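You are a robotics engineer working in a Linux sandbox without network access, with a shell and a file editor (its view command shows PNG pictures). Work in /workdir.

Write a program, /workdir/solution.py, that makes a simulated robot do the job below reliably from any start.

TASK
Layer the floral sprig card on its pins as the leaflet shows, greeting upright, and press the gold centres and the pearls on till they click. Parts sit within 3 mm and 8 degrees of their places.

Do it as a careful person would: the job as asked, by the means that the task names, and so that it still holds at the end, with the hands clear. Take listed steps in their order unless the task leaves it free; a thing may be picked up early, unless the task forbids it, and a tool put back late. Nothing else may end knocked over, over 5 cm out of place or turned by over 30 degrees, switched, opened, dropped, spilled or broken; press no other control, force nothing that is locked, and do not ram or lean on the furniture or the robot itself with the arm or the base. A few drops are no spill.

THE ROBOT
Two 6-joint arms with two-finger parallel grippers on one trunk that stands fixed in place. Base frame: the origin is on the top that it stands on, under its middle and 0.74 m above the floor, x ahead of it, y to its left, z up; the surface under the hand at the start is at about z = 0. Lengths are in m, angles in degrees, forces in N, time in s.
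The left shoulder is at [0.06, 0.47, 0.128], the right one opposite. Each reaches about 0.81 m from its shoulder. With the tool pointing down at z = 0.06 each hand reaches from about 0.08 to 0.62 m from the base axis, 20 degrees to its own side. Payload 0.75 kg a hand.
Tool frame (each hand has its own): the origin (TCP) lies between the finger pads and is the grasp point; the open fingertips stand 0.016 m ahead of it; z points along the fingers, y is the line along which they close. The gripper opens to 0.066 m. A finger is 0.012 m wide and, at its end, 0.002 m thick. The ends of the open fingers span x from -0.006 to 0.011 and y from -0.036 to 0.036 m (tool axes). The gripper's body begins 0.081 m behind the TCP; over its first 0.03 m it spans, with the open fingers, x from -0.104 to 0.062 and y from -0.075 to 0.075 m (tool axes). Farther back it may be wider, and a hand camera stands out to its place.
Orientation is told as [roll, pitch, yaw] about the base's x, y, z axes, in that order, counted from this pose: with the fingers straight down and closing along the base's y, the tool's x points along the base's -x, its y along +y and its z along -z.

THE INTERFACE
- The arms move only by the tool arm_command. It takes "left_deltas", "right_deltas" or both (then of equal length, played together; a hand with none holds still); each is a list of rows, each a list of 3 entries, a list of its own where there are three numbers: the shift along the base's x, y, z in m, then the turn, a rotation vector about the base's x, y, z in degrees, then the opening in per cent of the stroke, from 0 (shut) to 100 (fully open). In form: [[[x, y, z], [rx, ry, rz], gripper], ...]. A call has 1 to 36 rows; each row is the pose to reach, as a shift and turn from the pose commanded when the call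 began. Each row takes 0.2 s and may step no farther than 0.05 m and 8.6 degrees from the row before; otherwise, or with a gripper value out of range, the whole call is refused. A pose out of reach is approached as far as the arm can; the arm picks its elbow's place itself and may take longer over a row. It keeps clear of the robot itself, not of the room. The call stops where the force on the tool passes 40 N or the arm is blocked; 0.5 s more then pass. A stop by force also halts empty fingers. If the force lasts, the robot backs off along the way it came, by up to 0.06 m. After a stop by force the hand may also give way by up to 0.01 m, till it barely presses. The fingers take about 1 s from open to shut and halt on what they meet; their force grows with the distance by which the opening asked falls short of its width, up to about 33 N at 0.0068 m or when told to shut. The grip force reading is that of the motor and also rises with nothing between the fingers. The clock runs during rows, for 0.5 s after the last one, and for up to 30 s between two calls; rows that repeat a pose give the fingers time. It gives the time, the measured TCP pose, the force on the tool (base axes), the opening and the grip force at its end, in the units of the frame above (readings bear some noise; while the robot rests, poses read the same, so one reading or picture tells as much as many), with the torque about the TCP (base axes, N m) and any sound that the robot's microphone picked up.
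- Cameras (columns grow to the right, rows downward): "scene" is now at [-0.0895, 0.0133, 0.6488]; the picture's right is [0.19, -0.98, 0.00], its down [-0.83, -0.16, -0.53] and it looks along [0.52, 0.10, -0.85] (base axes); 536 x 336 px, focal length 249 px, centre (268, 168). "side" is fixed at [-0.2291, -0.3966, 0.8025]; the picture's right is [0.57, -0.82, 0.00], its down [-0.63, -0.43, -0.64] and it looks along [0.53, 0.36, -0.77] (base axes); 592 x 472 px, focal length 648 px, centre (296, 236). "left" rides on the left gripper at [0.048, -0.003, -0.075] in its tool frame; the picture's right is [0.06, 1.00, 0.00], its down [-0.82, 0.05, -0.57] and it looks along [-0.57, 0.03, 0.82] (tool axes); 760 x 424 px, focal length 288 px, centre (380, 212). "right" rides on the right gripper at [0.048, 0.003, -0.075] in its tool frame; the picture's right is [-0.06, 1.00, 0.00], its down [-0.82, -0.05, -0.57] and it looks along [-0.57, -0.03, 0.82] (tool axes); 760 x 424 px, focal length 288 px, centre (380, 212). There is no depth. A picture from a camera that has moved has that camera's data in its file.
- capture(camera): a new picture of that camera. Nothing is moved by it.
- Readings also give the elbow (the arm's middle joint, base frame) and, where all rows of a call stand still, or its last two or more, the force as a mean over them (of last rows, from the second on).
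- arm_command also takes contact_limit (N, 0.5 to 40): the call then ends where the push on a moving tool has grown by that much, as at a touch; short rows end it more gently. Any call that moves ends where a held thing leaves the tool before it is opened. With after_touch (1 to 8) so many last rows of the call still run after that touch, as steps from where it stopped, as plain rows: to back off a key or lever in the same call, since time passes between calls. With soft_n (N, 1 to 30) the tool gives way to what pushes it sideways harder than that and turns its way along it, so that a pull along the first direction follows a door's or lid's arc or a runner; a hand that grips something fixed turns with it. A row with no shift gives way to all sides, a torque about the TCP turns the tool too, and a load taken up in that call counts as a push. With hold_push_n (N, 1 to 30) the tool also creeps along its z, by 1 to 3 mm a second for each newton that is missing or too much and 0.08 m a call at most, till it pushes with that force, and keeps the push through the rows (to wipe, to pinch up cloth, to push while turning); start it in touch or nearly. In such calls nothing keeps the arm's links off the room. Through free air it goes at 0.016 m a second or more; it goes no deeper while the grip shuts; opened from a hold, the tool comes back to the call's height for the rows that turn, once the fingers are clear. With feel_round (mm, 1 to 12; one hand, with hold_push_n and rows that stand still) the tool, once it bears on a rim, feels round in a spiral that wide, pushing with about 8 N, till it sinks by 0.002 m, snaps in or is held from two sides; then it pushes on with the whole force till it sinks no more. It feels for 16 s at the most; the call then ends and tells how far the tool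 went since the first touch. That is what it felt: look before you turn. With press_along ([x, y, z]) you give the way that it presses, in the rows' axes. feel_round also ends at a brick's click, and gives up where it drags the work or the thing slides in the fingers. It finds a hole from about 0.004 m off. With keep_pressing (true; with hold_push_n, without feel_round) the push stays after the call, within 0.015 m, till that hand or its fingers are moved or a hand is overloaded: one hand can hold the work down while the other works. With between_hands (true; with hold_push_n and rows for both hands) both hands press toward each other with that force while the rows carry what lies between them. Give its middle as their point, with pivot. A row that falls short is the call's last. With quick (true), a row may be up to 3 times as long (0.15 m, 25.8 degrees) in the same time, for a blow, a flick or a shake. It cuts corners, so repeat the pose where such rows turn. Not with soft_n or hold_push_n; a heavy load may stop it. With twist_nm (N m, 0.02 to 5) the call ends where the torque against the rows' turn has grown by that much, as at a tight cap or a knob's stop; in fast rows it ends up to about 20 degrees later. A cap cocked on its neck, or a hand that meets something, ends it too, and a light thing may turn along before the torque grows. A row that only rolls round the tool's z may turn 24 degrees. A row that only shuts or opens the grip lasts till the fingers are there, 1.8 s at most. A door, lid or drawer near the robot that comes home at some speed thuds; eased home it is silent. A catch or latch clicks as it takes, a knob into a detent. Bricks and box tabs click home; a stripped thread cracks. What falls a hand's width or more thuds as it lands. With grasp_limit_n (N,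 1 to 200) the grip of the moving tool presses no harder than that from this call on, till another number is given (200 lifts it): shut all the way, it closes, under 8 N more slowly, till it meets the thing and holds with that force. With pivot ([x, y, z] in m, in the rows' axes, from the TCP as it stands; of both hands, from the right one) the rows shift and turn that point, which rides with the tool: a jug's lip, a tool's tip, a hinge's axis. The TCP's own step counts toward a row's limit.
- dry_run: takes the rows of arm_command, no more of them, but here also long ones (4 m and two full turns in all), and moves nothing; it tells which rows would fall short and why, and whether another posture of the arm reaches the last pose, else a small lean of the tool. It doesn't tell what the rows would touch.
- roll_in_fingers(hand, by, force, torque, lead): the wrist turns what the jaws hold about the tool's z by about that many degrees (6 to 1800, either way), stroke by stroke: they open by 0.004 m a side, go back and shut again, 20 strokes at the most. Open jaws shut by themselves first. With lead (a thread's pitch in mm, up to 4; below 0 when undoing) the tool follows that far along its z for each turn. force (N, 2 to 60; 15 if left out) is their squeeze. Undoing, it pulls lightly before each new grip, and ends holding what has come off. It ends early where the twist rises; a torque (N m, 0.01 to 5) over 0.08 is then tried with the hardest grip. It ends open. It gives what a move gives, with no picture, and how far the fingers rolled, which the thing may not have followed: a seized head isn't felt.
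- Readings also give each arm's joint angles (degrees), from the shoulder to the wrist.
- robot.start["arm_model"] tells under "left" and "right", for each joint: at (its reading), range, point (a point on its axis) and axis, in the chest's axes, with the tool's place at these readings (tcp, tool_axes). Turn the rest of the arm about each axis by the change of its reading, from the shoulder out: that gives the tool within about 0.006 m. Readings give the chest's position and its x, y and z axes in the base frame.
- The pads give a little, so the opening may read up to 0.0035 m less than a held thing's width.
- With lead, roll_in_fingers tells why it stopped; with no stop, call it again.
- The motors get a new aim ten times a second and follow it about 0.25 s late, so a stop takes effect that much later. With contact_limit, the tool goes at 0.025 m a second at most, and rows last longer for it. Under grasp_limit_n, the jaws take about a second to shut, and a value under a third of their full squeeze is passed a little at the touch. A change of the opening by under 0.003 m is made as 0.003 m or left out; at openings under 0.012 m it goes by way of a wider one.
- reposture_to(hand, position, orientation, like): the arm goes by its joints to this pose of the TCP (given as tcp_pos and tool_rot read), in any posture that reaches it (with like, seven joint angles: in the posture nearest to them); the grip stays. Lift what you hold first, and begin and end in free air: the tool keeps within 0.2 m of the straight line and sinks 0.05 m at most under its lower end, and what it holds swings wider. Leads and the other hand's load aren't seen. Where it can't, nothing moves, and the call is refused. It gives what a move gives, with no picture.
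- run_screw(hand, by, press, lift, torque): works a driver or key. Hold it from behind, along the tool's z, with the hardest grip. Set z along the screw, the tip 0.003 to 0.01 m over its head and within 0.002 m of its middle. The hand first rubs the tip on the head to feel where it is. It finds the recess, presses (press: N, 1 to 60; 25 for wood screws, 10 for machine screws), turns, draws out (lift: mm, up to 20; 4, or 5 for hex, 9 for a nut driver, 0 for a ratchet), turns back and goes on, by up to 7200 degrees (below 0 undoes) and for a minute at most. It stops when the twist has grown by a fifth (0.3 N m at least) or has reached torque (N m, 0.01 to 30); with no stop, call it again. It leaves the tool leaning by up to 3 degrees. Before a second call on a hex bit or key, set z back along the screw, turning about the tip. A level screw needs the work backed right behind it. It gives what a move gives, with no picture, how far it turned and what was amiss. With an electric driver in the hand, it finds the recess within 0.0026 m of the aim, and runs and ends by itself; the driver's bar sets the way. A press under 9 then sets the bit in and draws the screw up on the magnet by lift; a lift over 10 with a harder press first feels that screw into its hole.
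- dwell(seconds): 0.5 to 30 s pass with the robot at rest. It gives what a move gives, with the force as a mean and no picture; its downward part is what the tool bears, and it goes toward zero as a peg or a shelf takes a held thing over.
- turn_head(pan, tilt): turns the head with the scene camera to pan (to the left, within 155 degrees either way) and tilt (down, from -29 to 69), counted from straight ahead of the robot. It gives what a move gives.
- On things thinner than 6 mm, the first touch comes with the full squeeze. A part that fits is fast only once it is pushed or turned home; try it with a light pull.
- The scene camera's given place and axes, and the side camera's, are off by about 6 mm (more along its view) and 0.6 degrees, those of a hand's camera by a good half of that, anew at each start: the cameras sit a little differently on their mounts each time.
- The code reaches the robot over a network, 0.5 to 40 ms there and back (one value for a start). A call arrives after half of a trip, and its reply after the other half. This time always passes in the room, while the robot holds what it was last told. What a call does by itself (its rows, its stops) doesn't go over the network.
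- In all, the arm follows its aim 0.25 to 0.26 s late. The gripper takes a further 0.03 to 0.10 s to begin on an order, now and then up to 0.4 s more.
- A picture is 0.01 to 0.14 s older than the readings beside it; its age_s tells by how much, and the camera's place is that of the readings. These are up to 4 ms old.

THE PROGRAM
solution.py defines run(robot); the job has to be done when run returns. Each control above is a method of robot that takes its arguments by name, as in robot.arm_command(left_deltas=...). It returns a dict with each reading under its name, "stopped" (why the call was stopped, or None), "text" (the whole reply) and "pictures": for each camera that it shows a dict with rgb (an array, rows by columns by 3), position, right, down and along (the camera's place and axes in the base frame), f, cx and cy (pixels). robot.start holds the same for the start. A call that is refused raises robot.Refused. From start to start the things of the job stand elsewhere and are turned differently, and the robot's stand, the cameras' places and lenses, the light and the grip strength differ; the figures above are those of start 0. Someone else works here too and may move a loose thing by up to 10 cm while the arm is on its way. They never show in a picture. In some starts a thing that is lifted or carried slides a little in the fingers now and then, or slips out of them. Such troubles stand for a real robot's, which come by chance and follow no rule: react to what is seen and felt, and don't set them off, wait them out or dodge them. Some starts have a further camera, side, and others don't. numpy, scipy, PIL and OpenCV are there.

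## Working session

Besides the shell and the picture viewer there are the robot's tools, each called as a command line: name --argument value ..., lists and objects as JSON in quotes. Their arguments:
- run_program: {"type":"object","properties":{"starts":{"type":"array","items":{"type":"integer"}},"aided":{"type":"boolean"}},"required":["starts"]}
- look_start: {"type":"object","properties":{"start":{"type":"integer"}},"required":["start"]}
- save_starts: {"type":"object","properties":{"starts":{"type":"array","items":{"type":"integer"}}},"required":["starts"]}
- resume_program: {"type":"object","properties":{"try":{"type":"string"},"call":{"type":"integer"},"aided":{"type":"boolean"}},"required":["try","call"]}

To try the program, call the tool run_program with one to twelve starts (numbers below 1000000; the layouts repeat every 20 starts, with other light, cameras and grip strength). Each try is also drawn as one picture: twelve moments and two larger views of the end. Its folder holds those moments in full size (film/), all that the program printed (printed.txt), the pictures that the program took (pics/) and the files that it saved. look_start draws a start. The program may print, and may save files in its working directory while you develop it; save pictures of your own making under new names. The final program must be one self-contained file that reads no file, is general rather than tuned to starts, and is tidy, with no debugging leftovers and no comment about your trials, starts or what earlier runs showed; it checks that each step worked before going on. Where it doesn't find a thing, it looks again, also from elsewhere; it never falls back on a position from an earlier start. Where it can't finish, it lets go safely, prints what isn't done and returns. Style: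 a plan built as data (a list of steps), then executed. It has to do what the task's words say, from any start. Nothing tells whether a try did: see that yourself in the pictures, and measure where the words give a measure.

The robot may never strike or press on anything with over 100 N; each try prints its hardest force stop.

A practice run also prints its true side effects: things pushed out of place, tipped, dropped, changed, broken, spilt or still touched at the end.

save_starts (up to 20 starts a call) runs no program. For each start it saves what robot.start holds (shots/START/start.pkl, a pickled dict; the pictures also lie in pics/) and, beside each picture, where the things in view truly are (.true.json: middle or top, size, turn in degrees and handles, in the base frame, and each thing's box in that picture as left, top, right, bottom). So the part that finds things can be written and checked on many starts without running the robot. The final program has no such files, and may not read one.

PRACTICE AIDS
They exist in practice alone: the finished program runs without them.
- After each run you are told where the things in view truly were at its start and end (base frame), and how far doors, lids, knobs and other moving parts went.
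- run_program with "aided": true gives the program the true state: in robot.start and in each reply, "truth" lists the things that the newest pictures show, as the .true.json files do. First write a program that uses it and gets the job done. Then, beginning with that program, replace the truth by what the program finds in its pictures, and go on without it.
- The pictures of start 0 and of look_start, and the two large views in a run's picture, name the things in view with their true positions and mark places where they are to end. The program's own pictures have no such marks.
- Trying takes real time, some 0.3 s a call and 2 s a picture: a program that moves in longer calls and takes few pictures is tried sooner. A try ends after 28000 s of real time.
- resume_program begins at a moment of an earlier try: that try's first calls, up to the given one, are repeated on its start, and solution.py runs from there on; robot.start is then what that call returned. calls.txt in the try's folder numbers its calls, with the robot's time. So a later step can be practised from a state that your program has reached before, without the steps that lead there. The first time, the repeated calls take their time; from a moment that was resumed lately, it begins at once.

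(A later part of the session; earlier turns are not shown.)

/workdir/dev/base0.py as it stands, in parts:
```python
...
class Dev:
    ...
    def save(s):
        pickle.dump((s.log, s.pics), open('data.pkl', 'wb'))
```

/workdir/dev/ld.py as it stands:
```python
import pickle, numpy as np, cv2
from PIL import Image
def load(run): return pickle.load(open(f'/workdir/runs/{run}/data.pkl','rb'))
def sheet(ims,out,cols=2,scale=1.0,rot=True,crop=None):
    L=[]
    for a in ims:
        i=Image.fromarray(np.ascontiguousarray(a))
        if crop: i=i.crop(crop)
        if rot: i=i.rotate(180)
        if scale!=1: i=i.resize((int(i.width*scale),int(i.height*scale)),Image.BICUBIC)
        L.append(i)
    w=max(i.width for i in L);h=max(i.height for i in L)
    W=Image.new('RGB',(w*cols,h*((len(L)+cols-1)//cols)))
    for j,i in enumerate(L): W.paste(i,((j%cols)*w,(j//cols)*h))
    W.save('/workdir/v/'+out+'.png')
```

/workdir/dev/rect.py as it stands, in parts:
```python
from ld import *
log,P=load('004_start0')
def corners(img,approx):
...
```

```bash
cd /workdir/dev; cat > kin.py <<'EOF'
import numpy as np, pickle
from scipy.spatial.transform import Rotation as Rot
R0 = np.diag([-1.0, 1.0, -1.0])
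def rot_of(rpy): return Rot.from_euler('xyz', rpy, degrees=True).as_matrix() @ R0
def expm(v): return Rot.from_rotvec(v).as_matrix()
def logm(R): return Rot.from_matrix(R).as_rotvec()
class Chain:
    def __init__(s, start, hand):
        m = start['arm_model'][hand]; J = [0, 1, 3, 4, 5, 6]; s.J = J
        o = np.array(start['chest position']); A = np.array(start['chest axes']).T
        s.q0 = np.radians(np.array(m['at'])[J]); s.pt = np.array(m['point'])[J] @ A.T + o
        s.ax = np.array(m['axis'])[J] @ A.T; s.ax /= np.linalg.norm(s.ax, axis=1)[:, None]
        s.p0 = A @ m['tcp'] + o; s.R0 = Rot.from_matrix(A @ np.array(m['tool_axes']).T).as_matrix()
    def fk(s, q):
        R = np.eye(3); t = np.zeros(3); ax = []; pt = []
        for a, c, d in zip(s.ax, s.pt, q - s.q0):
            ax.append(R @ a); pt.append(R @ c + t)
            r = expm(a * d); t = t + R @ (c - r @ c); R = R @ r
        p = R @ s.p0 + t; ax = np.array(ax); pt = np.array(pt)
        s.last_pt = pt
        return p, R @ s.R0, np.vstack([np.cross(ax, p - pt).T, ax.T])
    def ik(s, p, R, q):
        q = q.copy()
        for _ in range(30):
            p1, R1, J = s.fk(q); e = np.r_[p - p1, logm(R @ R1.T)]
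            if np.abs(e).max() < 1e-7: break
            q += np.clip(np.linalg.solve(J.T @ J + 1e-8 * np.eye(6), J.T @ e), -.3, .3)
        return q
EOF
cat > an1.py <<'EOF'
from ld import *; from kin import *
import matplotlib
EOF
python3 an1.py 2>&1 | tail -1
cat > an1.py <<'EOF'
from ld import *; from kin import *
np.set_printoptions(precision=2,suppress=True,linewidth=200)
log,P=load('005_start0'); st0=pickle.load(open('../shots/0/start.pkl','rb'))
C={h:Chain(st0,h) for h in('left','right')}
for i,(h,p,R,g,st) in enumerate(log):
    c=C[h]; q=np.radians(np.array(st[h+'_joint angles'])[c.J])
    pm=np.array(st[h+'_tcp_pos']); Rm=rot_of(st[h+'_tool_rot'])
    qm=c.ik(pm,Rm,q); qc=c.ik(p,R,q)
    if i<30 and i%2==0 or 30<=i<148 and i%4==0 or i>150 and i%2: print(i,h[0],p*1e3,(pm-p)*1e3,'q-qc',np.degrees(qm-qc),'qik-qread',np.degrees(qm-q))
EOF
python3 an1.py
```

```text
ModuleNotFoundError: No module named 'matplotlib'
0 l [300. 300. 220.] [ 0.  -1.3  3.3] q-qc [ 0.13  0.22 -0.85  0.12  0.79  0.32] qik-qread [-0.08  0.13 -0.03  0.04 -0.1  -0.06]
2 r [210. -10.  85.] [-1.  -1.6  2.9] q-qc [ 0.33 -0.63  0.45 -0.7   0.01  0.4 ] qik-qread [ 0.    0.03  0.01  0.06 -0.03 -0.01]
4 r [212. -10.  85.] [-2.3 -1.9  1.1] q-qc [ 0.47 -0.62  0.78 -0.73 -0.26  0.53] qik-qread [ 0.03 -0.02  0.01  0.03  0.02  0.1 ]
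6 r [214. -10.  85.] [-2.6 -2.6 -0.9] q-qc [ 0.47 -0.51  1.01 -0.7  -0.37  0.49] qik-qread [-0.    0.03 -0.    0.05 -0.07  0.05]
8 r [216. -10.  85.] [-2.3 -3.7 -1.7] q-qc [ 0.4  -0.6   1.31 -0.73 -0.5   0.51] qik-qread [ 0.01 -0.02  0.06  0.01 -0.09  0.07]
10 r [218. -10.  85.] [-2.2 -2.9 -1.7] q-qc [ 0.38 -0.42  1.02 -0.64 -0.35  0.48] qik-qread [-0.02  0.01  0.02  0.09 -0.02  0.03]
12 r [220. -10.  85.] [-1.8 -2.6 -1.7] q-qc [ 0.35 -0.34  0.88 -0.64 -0.29  0.45] qik-qread [-0.07  0.03 -0.06 -0.02  0.06 -0.  ]
14 r [222. -10.  85.] [-2.  -3.2 -1.6] q-qc [ 0.33 -0.54  1.2  -0.61 -0.5   0.41] qik-qread [-0.01 -0.02  0.11  0.01 -0.04 -0.05]
16 r [220. -10.  85.] [ 0.1 -3.  -1.9] q-qc [ 0.13 -0.27  0.8  -0.65 -0.26  0.23] qik-qread [ 0.    0.   -0.04 -0.03  0.08 -0.02]
18 r [218. -10.  85.] [ 0.2 -2.4 -2.1] q-qc [ 0.14 -0.13  0.61 -0.65 -0.21  0.25] qik-qread [ 0.04 -0.01  0.02 -0.02  0.02  0.  ]
20 r [216. -10.  85.] [ 1.3 -3.3 -3.5] q-qc [-0.03  0.01  0.65 -0.64 -0.16  0.07] qik-qread [-0.01 -0.01  0.    0.   -0.05 -0.07]
22 r [214. -10.  85.] [ 1.  -3.  -4.4] q-qc [ 0.03  0.16  0.57 -0.67 -0.14  0.13] qik-qread [-0.03 -0.    0.07 -0.02 -0.05 -0.  ]
24 r [212. -10.  85.] [ 0.6 -2.6 -5.1] q-qc [ 0.1   0.26  0.56 -0.67 -0.21  0.09] qik-qread [-0.05 -0.05  0.09 -0.01 -0.13 -0.04]
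26 r [210. -10.  85.] [ 0.2 -2.4 -6.2] q-qc [ 0.18  0.46  0.43 -0.73 -0.1   0.18] qik-qread [ 0.05  0.12 -0.01 -0.07 -0.04 -0.04]
28 r [208. -10.  85.] [ 0.8 -2.6 -6.7] q-qc [ 0.1   0.49  0.47 -0.73 -0.17  0.1 ] qik-qread [-0.01  0.01  0.07 -0.06 -0.02 -0.01]
32 r [204. -10.  85.] [ 1.  -2.6 -7.9] q-qc [ 0.07  0.73  0.32 -0.7  -0.04  0.15] qik-qread [-0.   -0.02 -0.03 -0.   -0.   -0.03]
36 r [200. -10.  85.] [  1.5  -3.2 -10.2] q-qc [-0.03  0.94  0.45 -0.66 -0.14  0.12] qik-qread [-0.05  0.03  0.03  0.05 -0.11  0.06]
40 r [200. -10.  85.] [ -1.1  -3.8 -11.4] q-qc [ 0.27  0.87  0.81 -0.71 -0.25  0.31] qik-qread [-0.05  0.06 -0.   -0.    0.07 -0.05]
44 r [204. -10.  85.] [ -3.1  -4.2 -10.7] q-qc [ 0.45  0.48  1.32 -0.63 -0.59  0.56] qik-qread [-0.02 -0.07  0.16  0.06 -0.15 -0.03]
48 r [208. -10.  85.] [-2.2 -3.8 -7.7] q-qc [ 0.36  0.21  1.16 -0.65 -0.47  0.41] qik-qread [-0.05  0.03  0.05  0.03 -0.12  0.  ]
52 r [210.  -8.  85.] [-2.2 -4.1 -4.8] q-qc [ 0.34 -0.24  1.33 -0.64 -0.51  0.4 ] qik-qread [-0.01  0.1  -0.04  0.02  0.01  0.09]
56 r [210.  -4.  85.] [-0.6 -4.  -2.2] q-qc [ 0.15 -0.55  1.34 -0.61 -0.59  0.13] qik-qread [-0.04 -0.04  0.16  0.05 -0.05  0.02]
60 r [210.   0.  85.] [ 0.3 -4.6 -1.9] q-qc [ 0.03 -0.64  1.43 -0.61 -0.6   0.1 ] qik-qread [-0.   -0.05  0.22  0.05 -0.12 -0.01]
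64 r [210.   0.  85.] [-0.1 -2.6 -2. ] q-qc [ 0.17 -0.2   0.71 -0.64 -0.23  0.26] qik-qread [ 0.03 -0.01 -0.    0.01 -0.05  0.05]
68 r [210.  -4.  85.] [-1.5 -2.  -6.8] q-qc [ 0.35  0.53  0.43 -0.65 -0.06  0.51] qik-qread [ 0.05 -0.06  0.15  0.01 -0.12  0.1 ]
72 r [210.  -8.  85.] [ -2.1  -1.9 -10.9] q-qc [ 0.4   1.06  0.35 -0.6  -0.08  0.42] qik-qread [-0.05  0.   -0.02  0.06  0.04  0.01]
76 r [210. -12.  85.] [ -2.9  -1.9 -10.9] q-qc [ 0.5   1.08  0.34 -0.64  0.    0.54] qik-qread [-0.    0.06 -0.06  0.03  0.02  0.02]
80 r [210. -16.  85.] [ -2.4  -2.7 -10.5] q-qc [ 0.42  0.95  0.5  -0.65 -0.02  0.46] qik-qread [-0.05 -0.02 -0.04  0.03  0.    0.04]
84 r [210. -20.  85.] [ -2.5  -1.6 -10. ] q-qc [ 0.47  1.05  0.24 -0.61  0.04  0.52] qik-qread [ 0.03  0.05  0.02  0.07 -0.02 -0.01]
88 r [210. -20.  85.] [ -1.3  -3.3 -10. ] q-qc [ 0.25  0.76  0.73 -0.58 -0.24  0.28] qik-qread [-0.09  0.06  0.01  0.09  0.01 -0.05]
92 r [210. -16.  85.] [-0.2 -4.6 -6.5] q-qc [ 0.08  0.01  1.26 -0.6  -0.55  0.13] qik-qread [-0.09  0.04  0.02  0.08 -0.02  0.01]
96 r [210. -12.  85.] [ 0.5 -4.8 -2. ] q-qc [-0.   -0.62  1.41 -0.61 -0.59  0.08] qik-qread [-0.01 -0.04  0.11  0.06 -0.08  0.07]
100 r [210. -10.  87.] [-0.6 -4.3 -2.9] q-qc [ 0.13 -0.4   1.23 -0.59 -0.41  0.1 ] qik-qread [ 0.    0.05 -0.03 -0.03  0.08  0.01]
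104 r [210. -10.  91.] [-0.4 -3.8 -3.9] q-qc [ 0.14 -0.18  1.06 -0.62 -0.36  0.11] qik-qread [ 0.02  0.07 -0.04 -0.07 -0.03  0.08]
108 r [210. -10.  95.] [-0.2 -3.9 -5.4] q-qc [ 0.11  0.03  1.   -0.59 -0.3   0.15] qik-qread [-0.02 -0.02  0.04 -0.06 -0.01 -0.03]
112 r [210. -10.  95.] [-0.3 -3.9 -4.9] q-qc [ 0.12 -0.    0.95 -0.59 -0.22  0.16] qik-qread [-0.01  0.05 -0.   -0.06 -0.04 -0.01]
116 r [210. -10.  91.] [-0.1 -2.3 -1.8] q-qc [ 0.17 -0.22  0.69 -0.61 -0.29  0.26] qik-qread [ 0.04  0.03  0.09  0.04 -0.16  0.03]
120 r [210. -10.  87.] [-0.3 -2.9 -0.2] q-qc [ 0.16 -0.42  0.72 -0.61 -0.12  0.28] qik-qread [-0.06  0.03  0.07  0.05 -0.03 -0.01]
124 r [210. -10.  83.] [ 0.1 -1.6  2.5] q-qc [ 0.17 -0.51  0.34 -0.61  0.04  0.32] qik-qread [-0.06  0.05  0.02  0.06 -0.01 -0.02]
128 r [210. -10.  79.] [-0.1 -1.6  2.5] q-qc [ 0.19 -0.53  0.37 -0.61  0.02  0.35] qik-qread [-0.04 -0.05  0.07  0.08 -0.07 -0.05]
132 r [210. -10.  75.] [-0.4 -2.   1.7] q-qc [ 0.22 -0.52  0.51 -0.64 -0.05  0.48] qik-qread [-0.01  0.09 -0.08  0.06  0.03  0.03]
136 r [210. -10.  75.] [-0.3 -1.7 -0.2] q-qc [ 0.22 -0.35  0.59 -0.64 -0.29  0.37] qik-qread [-0.01  0.07 -0.   -0.04  0.08 -0.09]
140 r [210. -10.  79.] [-0.8 -2.7 -4.1] q-qc [ 0.24 -0.12  1.   -0.64 -0.6   0.33] qik-qread [ 0.01  0.06 -0.   -0.05  0.01 -0.07]
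144 r [210. -10.  83.] [-1.5 -4.2 -7.1] q-qc [ 0.25  0.09  1.25 -0.62 -0.53  0.3 ] qik-qread [ 0.02  0.05  0.03 -0.05  0.02 -0.05]
151 r [210. -10.  85.] [-1.4 -3.3 -6.2] q-qc [ 0.21  0.1   1.05 -0.46 -0.48  0.13] qik-qread [-0.02  0.06  0.01  0.01 -0.01 -0.09]
153 r [210. -10.  85.] [-1.6 -3.4 -6. ] q-qc [ 0.23  0.05  1.09 -0.46 -0.48  0.24] qik-qread [-0.    0.01  0.05  0.01 -0.02  0.03]
155 r [267.06 -66.56 125.77] [-2.46 -5.04 -1.77] q-qc [ 0.32 -0.3   0.56 -1.01  0.78  0.81] qik-qread [-0.07  0.06 -0.01  0.02  0.08 -0.05]
157 r [ 217.95 -164.74   87.12] [-1.95 -4.26  0.88] q-qc [-0.05 -0.72  0.82  0.14  0.13 -0.14] qik-qread [-0.08  0.05  0.01  0.03 -0.05 -0.07]
159 r [ 280.15 -175.55   95.13] [-1.25 -0.85  3.97] q-qc [ 0.13 -0.84  0.26 -0.13  0.11  0.19] qik-qread [ 0.01 -0.02 -0.04  0.04 -0.02 -0.05]
161 r [ 265.09 -191.87  114.37] [-2.09 -1.13 -1.27] q-qc [ 0.1  -0.09  0.29  0.11  0.18  0.13] qik-qread [-0.1   0.06  0.02  0.04  0.01 -0.12]
163 r [ 223.78 -251.91  118.78] [-0.68 -1.99  0.82] q-qc [ 0.35 -0.03 -0.08 -0.46  0.91  0.27] qik-qread [ 0.01  0.08  0.05 -0.   -0.01  0.02]
165 r [201.92   1.48 112.38] [-1.72 -2.48 -2.48] q-qc [ 0.02 -0.42  1.17  0.27 -0.6  -0.02] qik-qread [ 0.02 -0.07  0.09  0.   -0.08 -0.04]
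167 r [ 321.83 -152.79  141.83] [-2.93  0.39 -5.83] q-qc [ 0.13  0.62  0.26  0.47  0.12 -0.07] qik-qread [ 0.05  0.02  0.06  0.   -0.03 -0.01]
169 r [318.39   9.74  86.1 ] [-6.69 -5.54 -5.4 ] q-qc [0.09 3.3  0.4  1.44 1.71 2.14] qik-qread [ 0.02 -0.16  0.4  -0.02 -0.21 -0.07]
171 r [298.3   -4.47 104.96] [-4.2  -7.13 -1.86] q-qc [-0.2  -2.45  4.57  0.71 -3.25  0.28] qik-qread [-0.08 -0.08  0.13  0.04 -0.1  -0.1 ]
173 r [ 291.27 -135.92  154.68] [-3.87 -4.68 -7.58] q-qc [ 0.91 -0.19  1.79 -1.79 -0.58  1.54] qik-qread [-0.02 -0.05  0.1   0.02 -0.05 -0.02]
175 r [ 312.1  -227.72   94.34] [-5.9  -7.88  4.06] q-qc [ 0.24 -2.72  2.67 -0.82 -1.08  1.28] qik-qread [-0.09  0.01  0.07  0.03 -0.03 -0.02]
177 r [ 323.45 -181.79  126.45] [-4.25 -4.01 -3.55] q-qc [ 1.03 -0.52  1.23 -2.09 -0.34  2.15] qik-qread [-0.09  0.05  0.   -0.02 -0.01 -0.06]
179 l [252.85 224.79  88.23] [-0.35  0.11  8.97] q-qc [ 0.31 -1.36 -0.24 -0.39  0.81 -0.24] qik-qread [ 0.01  0.08 -0.02  0.   -0.03 -0.  ]
181 l [322.69   5.51 149.86] [0.01 1.89 1.54] q-qc [-0.26 -0.55  0.66  0.46 -0.32 -0.11] qik-qread [-0.07  0.01 -0.06  0.06 -0.03  0.01]
183 l [314.57 113.   110.82] [-2.37  4.7   1.28] q-qc [-0.56 -0.99  0.92  1.39 -0.07 -0.92] qik-qread [-0.06 -0.03  0.01 -0.06 -0.14 -0.01]
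185 l [311.89  39.2   95.59] [-3.09  4.4   1.81] q-qc [-0.36 -1.01  1.37  1.06 -0.04 -0.34] qik-qread [-0.02 -0.01  0.04  0.03 -0.06 -0.11]
187 l [268.05  -5.1  158.65] [-1.35  1.1  -0.05] q-qc [ 0.18 -0.26  0.51 -0.17 -0.03 -0.45] qik-qread [ 0.07  0.01  0.12 -0.05 -0.12  0.04]
189 l [275.1  138.63 157.18] [ 0.2   0.17 -1.18] q-qc [-0.04  0.3  -0.2  -0.    0.34 -0.26] qik-qread [-0.09  0.01  0.03  0.12 -0.04 -0.14]
191 l [313.56 102.24 153.45] [-1.06  1.86  3.85] q-qc [-0.46 -0.49 -0.03  1.    0.52 -0.29] qik-qread [-0.04  0.04 -0.12  0.01  0.03  0.02]
193 l [287.59  59.04 138.32] [-0.89 -0.54 -5.52] q-qc [ 0.36  0.74 -0.07 -0.56  0.13 -0.05] qik-qread [-0.07 -0.   -0.04 -0.01  0.06 -0.05]
195 l [223.78 239.65 145.07] [-0.18 -0.25  4.53] q-qc [ 0.14 -0.39 -0.52 -0.13  0.67  0.54] qik-qread [-0.06  0.09 -0.09  0.01  0.04 -0.06]
197 l [329.22 188.73 121.42] [-3.02  2.07  3.68] q-qc [-0.34 -0.69  0.32  0.88  0.61 -0.47] qik-qread [ 0.    0.09 -0.1  -0.04 -0.06 -0.  ]
```

```bash
cd /workdir/dev; cat >> ld.py <<'EOF'
def plot(panels,out,cols=3,W=560,H=380):
    ims=[]; COL=[(200,0,0),(0,140,0),(0,0,220),(200,120,0),(150,0,150),(0,150,150)]
    for title,series in panels:
        im=np.full((H,W,3),255,np.uint8)
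        X=np.concatenate([np.asarray(s[0],float) for s in series]);Y=np.concatenate([np.asarray(s[1],float) for s in series])
        x0,x1,y0,y1=X.min(),X.max()+1e-9,Y.min(),Y.max()+1e-9
        f=lambda x,y:(int(60+(x-x0)/(x1-x0)*(W-75)),int(H-30-(y-y0)/(y1-y0)*(H-55)))
        for t in np.linspace(0,1,5):
            cv2.line(im,f(x0,y0+t*(y1-y0)),f(x1,y0+t*(y1-y0)),(220,220,220)); cv2.putText(im,f'{y0+t*(y1-y0):.2f}',(0,f(x0,y0+t*(y1-y0))[1]),0,.4,(0,0,0))
            cv2.line(im,f(x0+t*(x1-x0),y0),f(x0+t*(x1-x0),y1),(220,220,220)); cv2.putText(im,f'{x0+t*(x1-x0):.2f}',(f(x0+t*(x1-x0),y0)[0]-25,H-10),0,.4,(0,0,0))
        for s,c in zip(series,COL*5):
            pts=[f(x,y) for x,y in zip(s[0],s[1])]
            if len(s)<3: cv2.polylines(im,[np.array(pts)],False,c,1,cv2.LINE_AA)
            for p in pts: cv2.circle(im,p,2,c,-1)
        cv2.putText(im,title,(60,15),0,.5,(0,0,0)); ims.append(im)
    sheet(ims,out,cols,rot=False)
EOF
cat > an2.py <<'EOF'
from ld import *; from kin import *
np.set_printoptions(precision=2,suppress=True,linewidth=200)
log,P=load('005_start0'); st0=pickle.load(open('../shots/0/start.pkl','rb'))
c=Chain(st0,'right'); QM=[];QC=[];PM=[];PC=[]
for i,(h,p,R,g,st) in enumerate(log[2:154]):
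    q=np.radians(np.array(st[h+'_joint angles'])[c.J])
    pm=np.array(st[h+'_tcp_pos']); Rm=rot_of(st[h+'_tool_rot'])
    QM.append(np.degrees(c.ik(pm,Rm,q))); QC.append(np.degrees(c.ik(p,R,q))); PM.append(pm*1e3); PC.append(p*1e3)
QM=np.array(QM);QC=np.array(QC);PM=np.array(PM);PC=np.array(PC); n=np.arange(len(QM))
plot([(f'j{j}',[(n,QC[:,j]),(n,QM[:,j])]) for j in (0,1,2)]+[(f'j{j} diff',[(n,QM[:,j]-QC[:,j])]) for j in (0,1,2)]+[(f'p{j}',[(n,PC[:,j]),(n,PM[:,j])]) for j in range(3)],'a',3,590,330)
EOF
python3 an2.py
```

```text
(no output)
```

View /workdir/v/a.png

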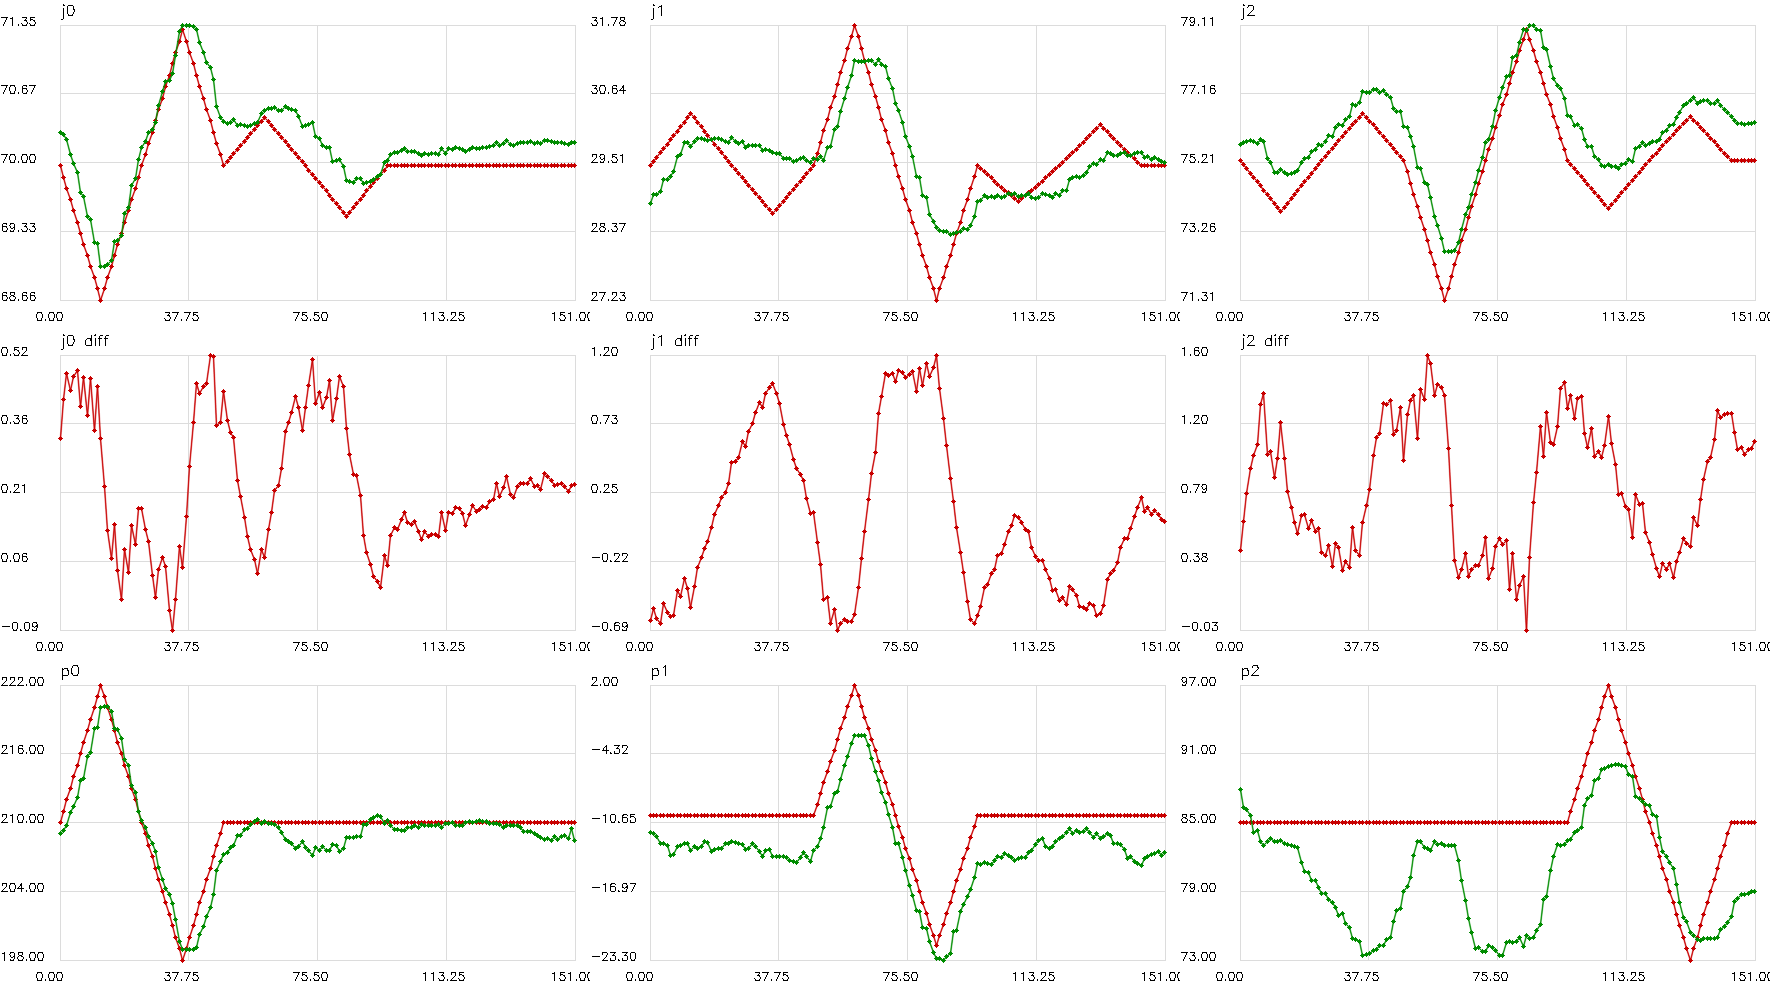

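```bash
cd /workdir/dev; cat > col.py <<'EOF'
from ld import *
import json
np.set_printoptions(precision=2,suppress=True,linewidth=200)
def feat(rgb):
    L=np.log(rgb.astype(np.float32)+6); return np.stack([L[...,0]-L[...,1],L[...,2]-L[...,1],L.mean(-1)],-1)
def matref(F):
    f=F[:150:2,::2].reshape(-1,3); m=(abs(f[:,0]+0.02)<.16)&(abs(f[:,1]-.11)<.2)&(f[:,2]>4.2)
    ref=np.median(f[m],0)
    for _ in range(3):
        m=(np.hypot(*(f[:,:2]-ref[:2]).T)<.05)&(abs(f[:,2]-ref[2])<.3); ref=np.median(f[m],0)
    return ref
H=np.zeros((700,900)); acc=np.zeros((700,900,3))
for s in range(20):
  for c in('right',):
    rgb=np.array(Image.open(f'../shots/{s}/pics/000_{c}.png'))[...,:3]; F=feat(cv2.GaussianBlur(rgb,(0,0),.8)); r=matref(F); print(s,r,end=' | ')
    f=(F[:150]-r).reshape(-1,3); x=np.clip(((f[:,0]+1)*360).astype(int),0,899); y=np.clip(((f[:,1]+1.7)*300).astype(int),0,699)
    np.add.at(H,(y,x),1); np.add.at(acc,(y,x),rgb[:150].reshape(-1,3))
im=(acc/np.maximum(H,1)[...,None]); w=np.clip(H/4,0,1)[...,None]; im=(im*w+255*(1-w)).astype(np.uint8)
for a in np.arange(-.8,1.5,.2): cv2.line(im,(int((a+1)*360),0),(int((a+1)*360),700),(200,200,200)); cv2.putText(im,f'{a:.1f}',(int((a+1)*360),12),0,.4,(0,0,0))
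for b in np.arange(-1.6,.6,.2): cv2.line(im,(0,int((b+1.7)*300)),(900,int((b+1.7)*300)),(200,200,200)); cv2.putText(im,f'{b:.1f}',(0,int((b+1.7)*300)),0,.4,(0,0,0))
Image.fromarray(im).save('../v/a.png')
log,P=load('005_start0')
print()
for p in P[50::3]: print(p['cam'],matref(feat(p['rgb'])),end=' | ')
log,P=load('004_start0')
F=feat(cv2.GaussianBlur(P[21]['rgb'][::-1,::-1],(0,0),1)); r=matref(feat(P[19]['rgb'])); print('\n',r)
for n,(x,y) in dict(white=(380,780-424),white2=(250,740-424),ring=(320,820-424),ring2=(460,730-424),smear=(315,745-424),stem=(330,548-424),finger=(150,600-424),finger2=(600,630-424),table=(100,780-424),mat=(380,620-424),mat2=(570,780-424),card=(700,780-424)).items(): print(n,F[y,x]-r)
F=feat(cv2.GaussianBlur(P[24]['rgb'][::-1,::-1],(0,0),1))
for n,(x,y) in dict(banner=(1000-760,1110-848),b2=(1270-760,1140-848),wood=(1056-760,1141-848),gold=(1350-760,1190-848)).items(): print(n,F[y,x]-r)
EOF
python3 col.py
```

```text
0 [-0.04  0.08  4.92] | 1 [0.01 0.06 4.86] | 2 [-0.06  0.11  4.96] | 3 [-0.01  0.07  5.01] | 4 [0.06 0.03 4.9 ] | 5 [0.   0.08 5.11] | 6 [-0.02  0.08  5.02] | 7 [0.03 0.05 5.05] | 8 [0.02 0.03 4.9 ] | 9 [-0.01  0.07  4.98] | 10 [0.02 0.02 4.84] | 11 [-0.02  0.08  4.84] | 12 [-0.04  0.11  4.92] | 13 [0.03 0.06 4.92] | 14 [-0.02  0.04  5.17] | 15 [0.02 0.07 4.88] | 16 [-0.04  0.11  4.85] | 17 [0.01 0.11 5.  ] | 18 [0.04 0.03 4.76] | 19 [-0.02  0.07  4.94] | 
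right [-0.03  0.08  5.09] | right [-0.03  0.08  5.04] | right [-0.03  0.08  5.08] | right [-0.03  0.08  5.15] | right [-0.03  0.08  5.18] | right [-0.03  0.08  5.01] | right [-0.03  0.08  5.2 ] | right [-0.03  0.08  5.19] | right [-0.04  0.08  5.19] | right [-0.03  0.08  5.1 ] | right [-0.03  0.07  5.17] | left [-0.02  0.06  4.97] | left [-0.02  0.06  5.12] | left [-0.02  0.06  4.93] | left [-0.02  0.06  4.95] | left [-0.02  0.06  4.92] | left [-0.03  0.06  4.85] | 
 [-0.02  0.06  5.05]
white [ 0.03 -0.05  0.37]
white2 [ 0.03 -0.05  0.35]
ring [ 0.23 -0.24  0.14]
ring2 [ 0.28 -0.27  0.13]
smear [ 0.31 -0.1   0.13]
stem [-0.41 -0.38 -0.73]
finger [ 0.07 -0.04 -1.2 ]
finger2 [ 0.05 -0.06 -1.48]
table [ 0.17 -0.32 -0.1 ]
mat [ 0.   0.  -0.1]
mat2 [-0.   -0.    0.01]
card [ 0.82  0.24 -0.05]
banner [-0.09  0.15 -0.84]
b2 [-0.06  0.09 -0.42]
wood [ 0.15 -0.27  0.18]
gold [ 0.24 -0.92 -0.38]
```

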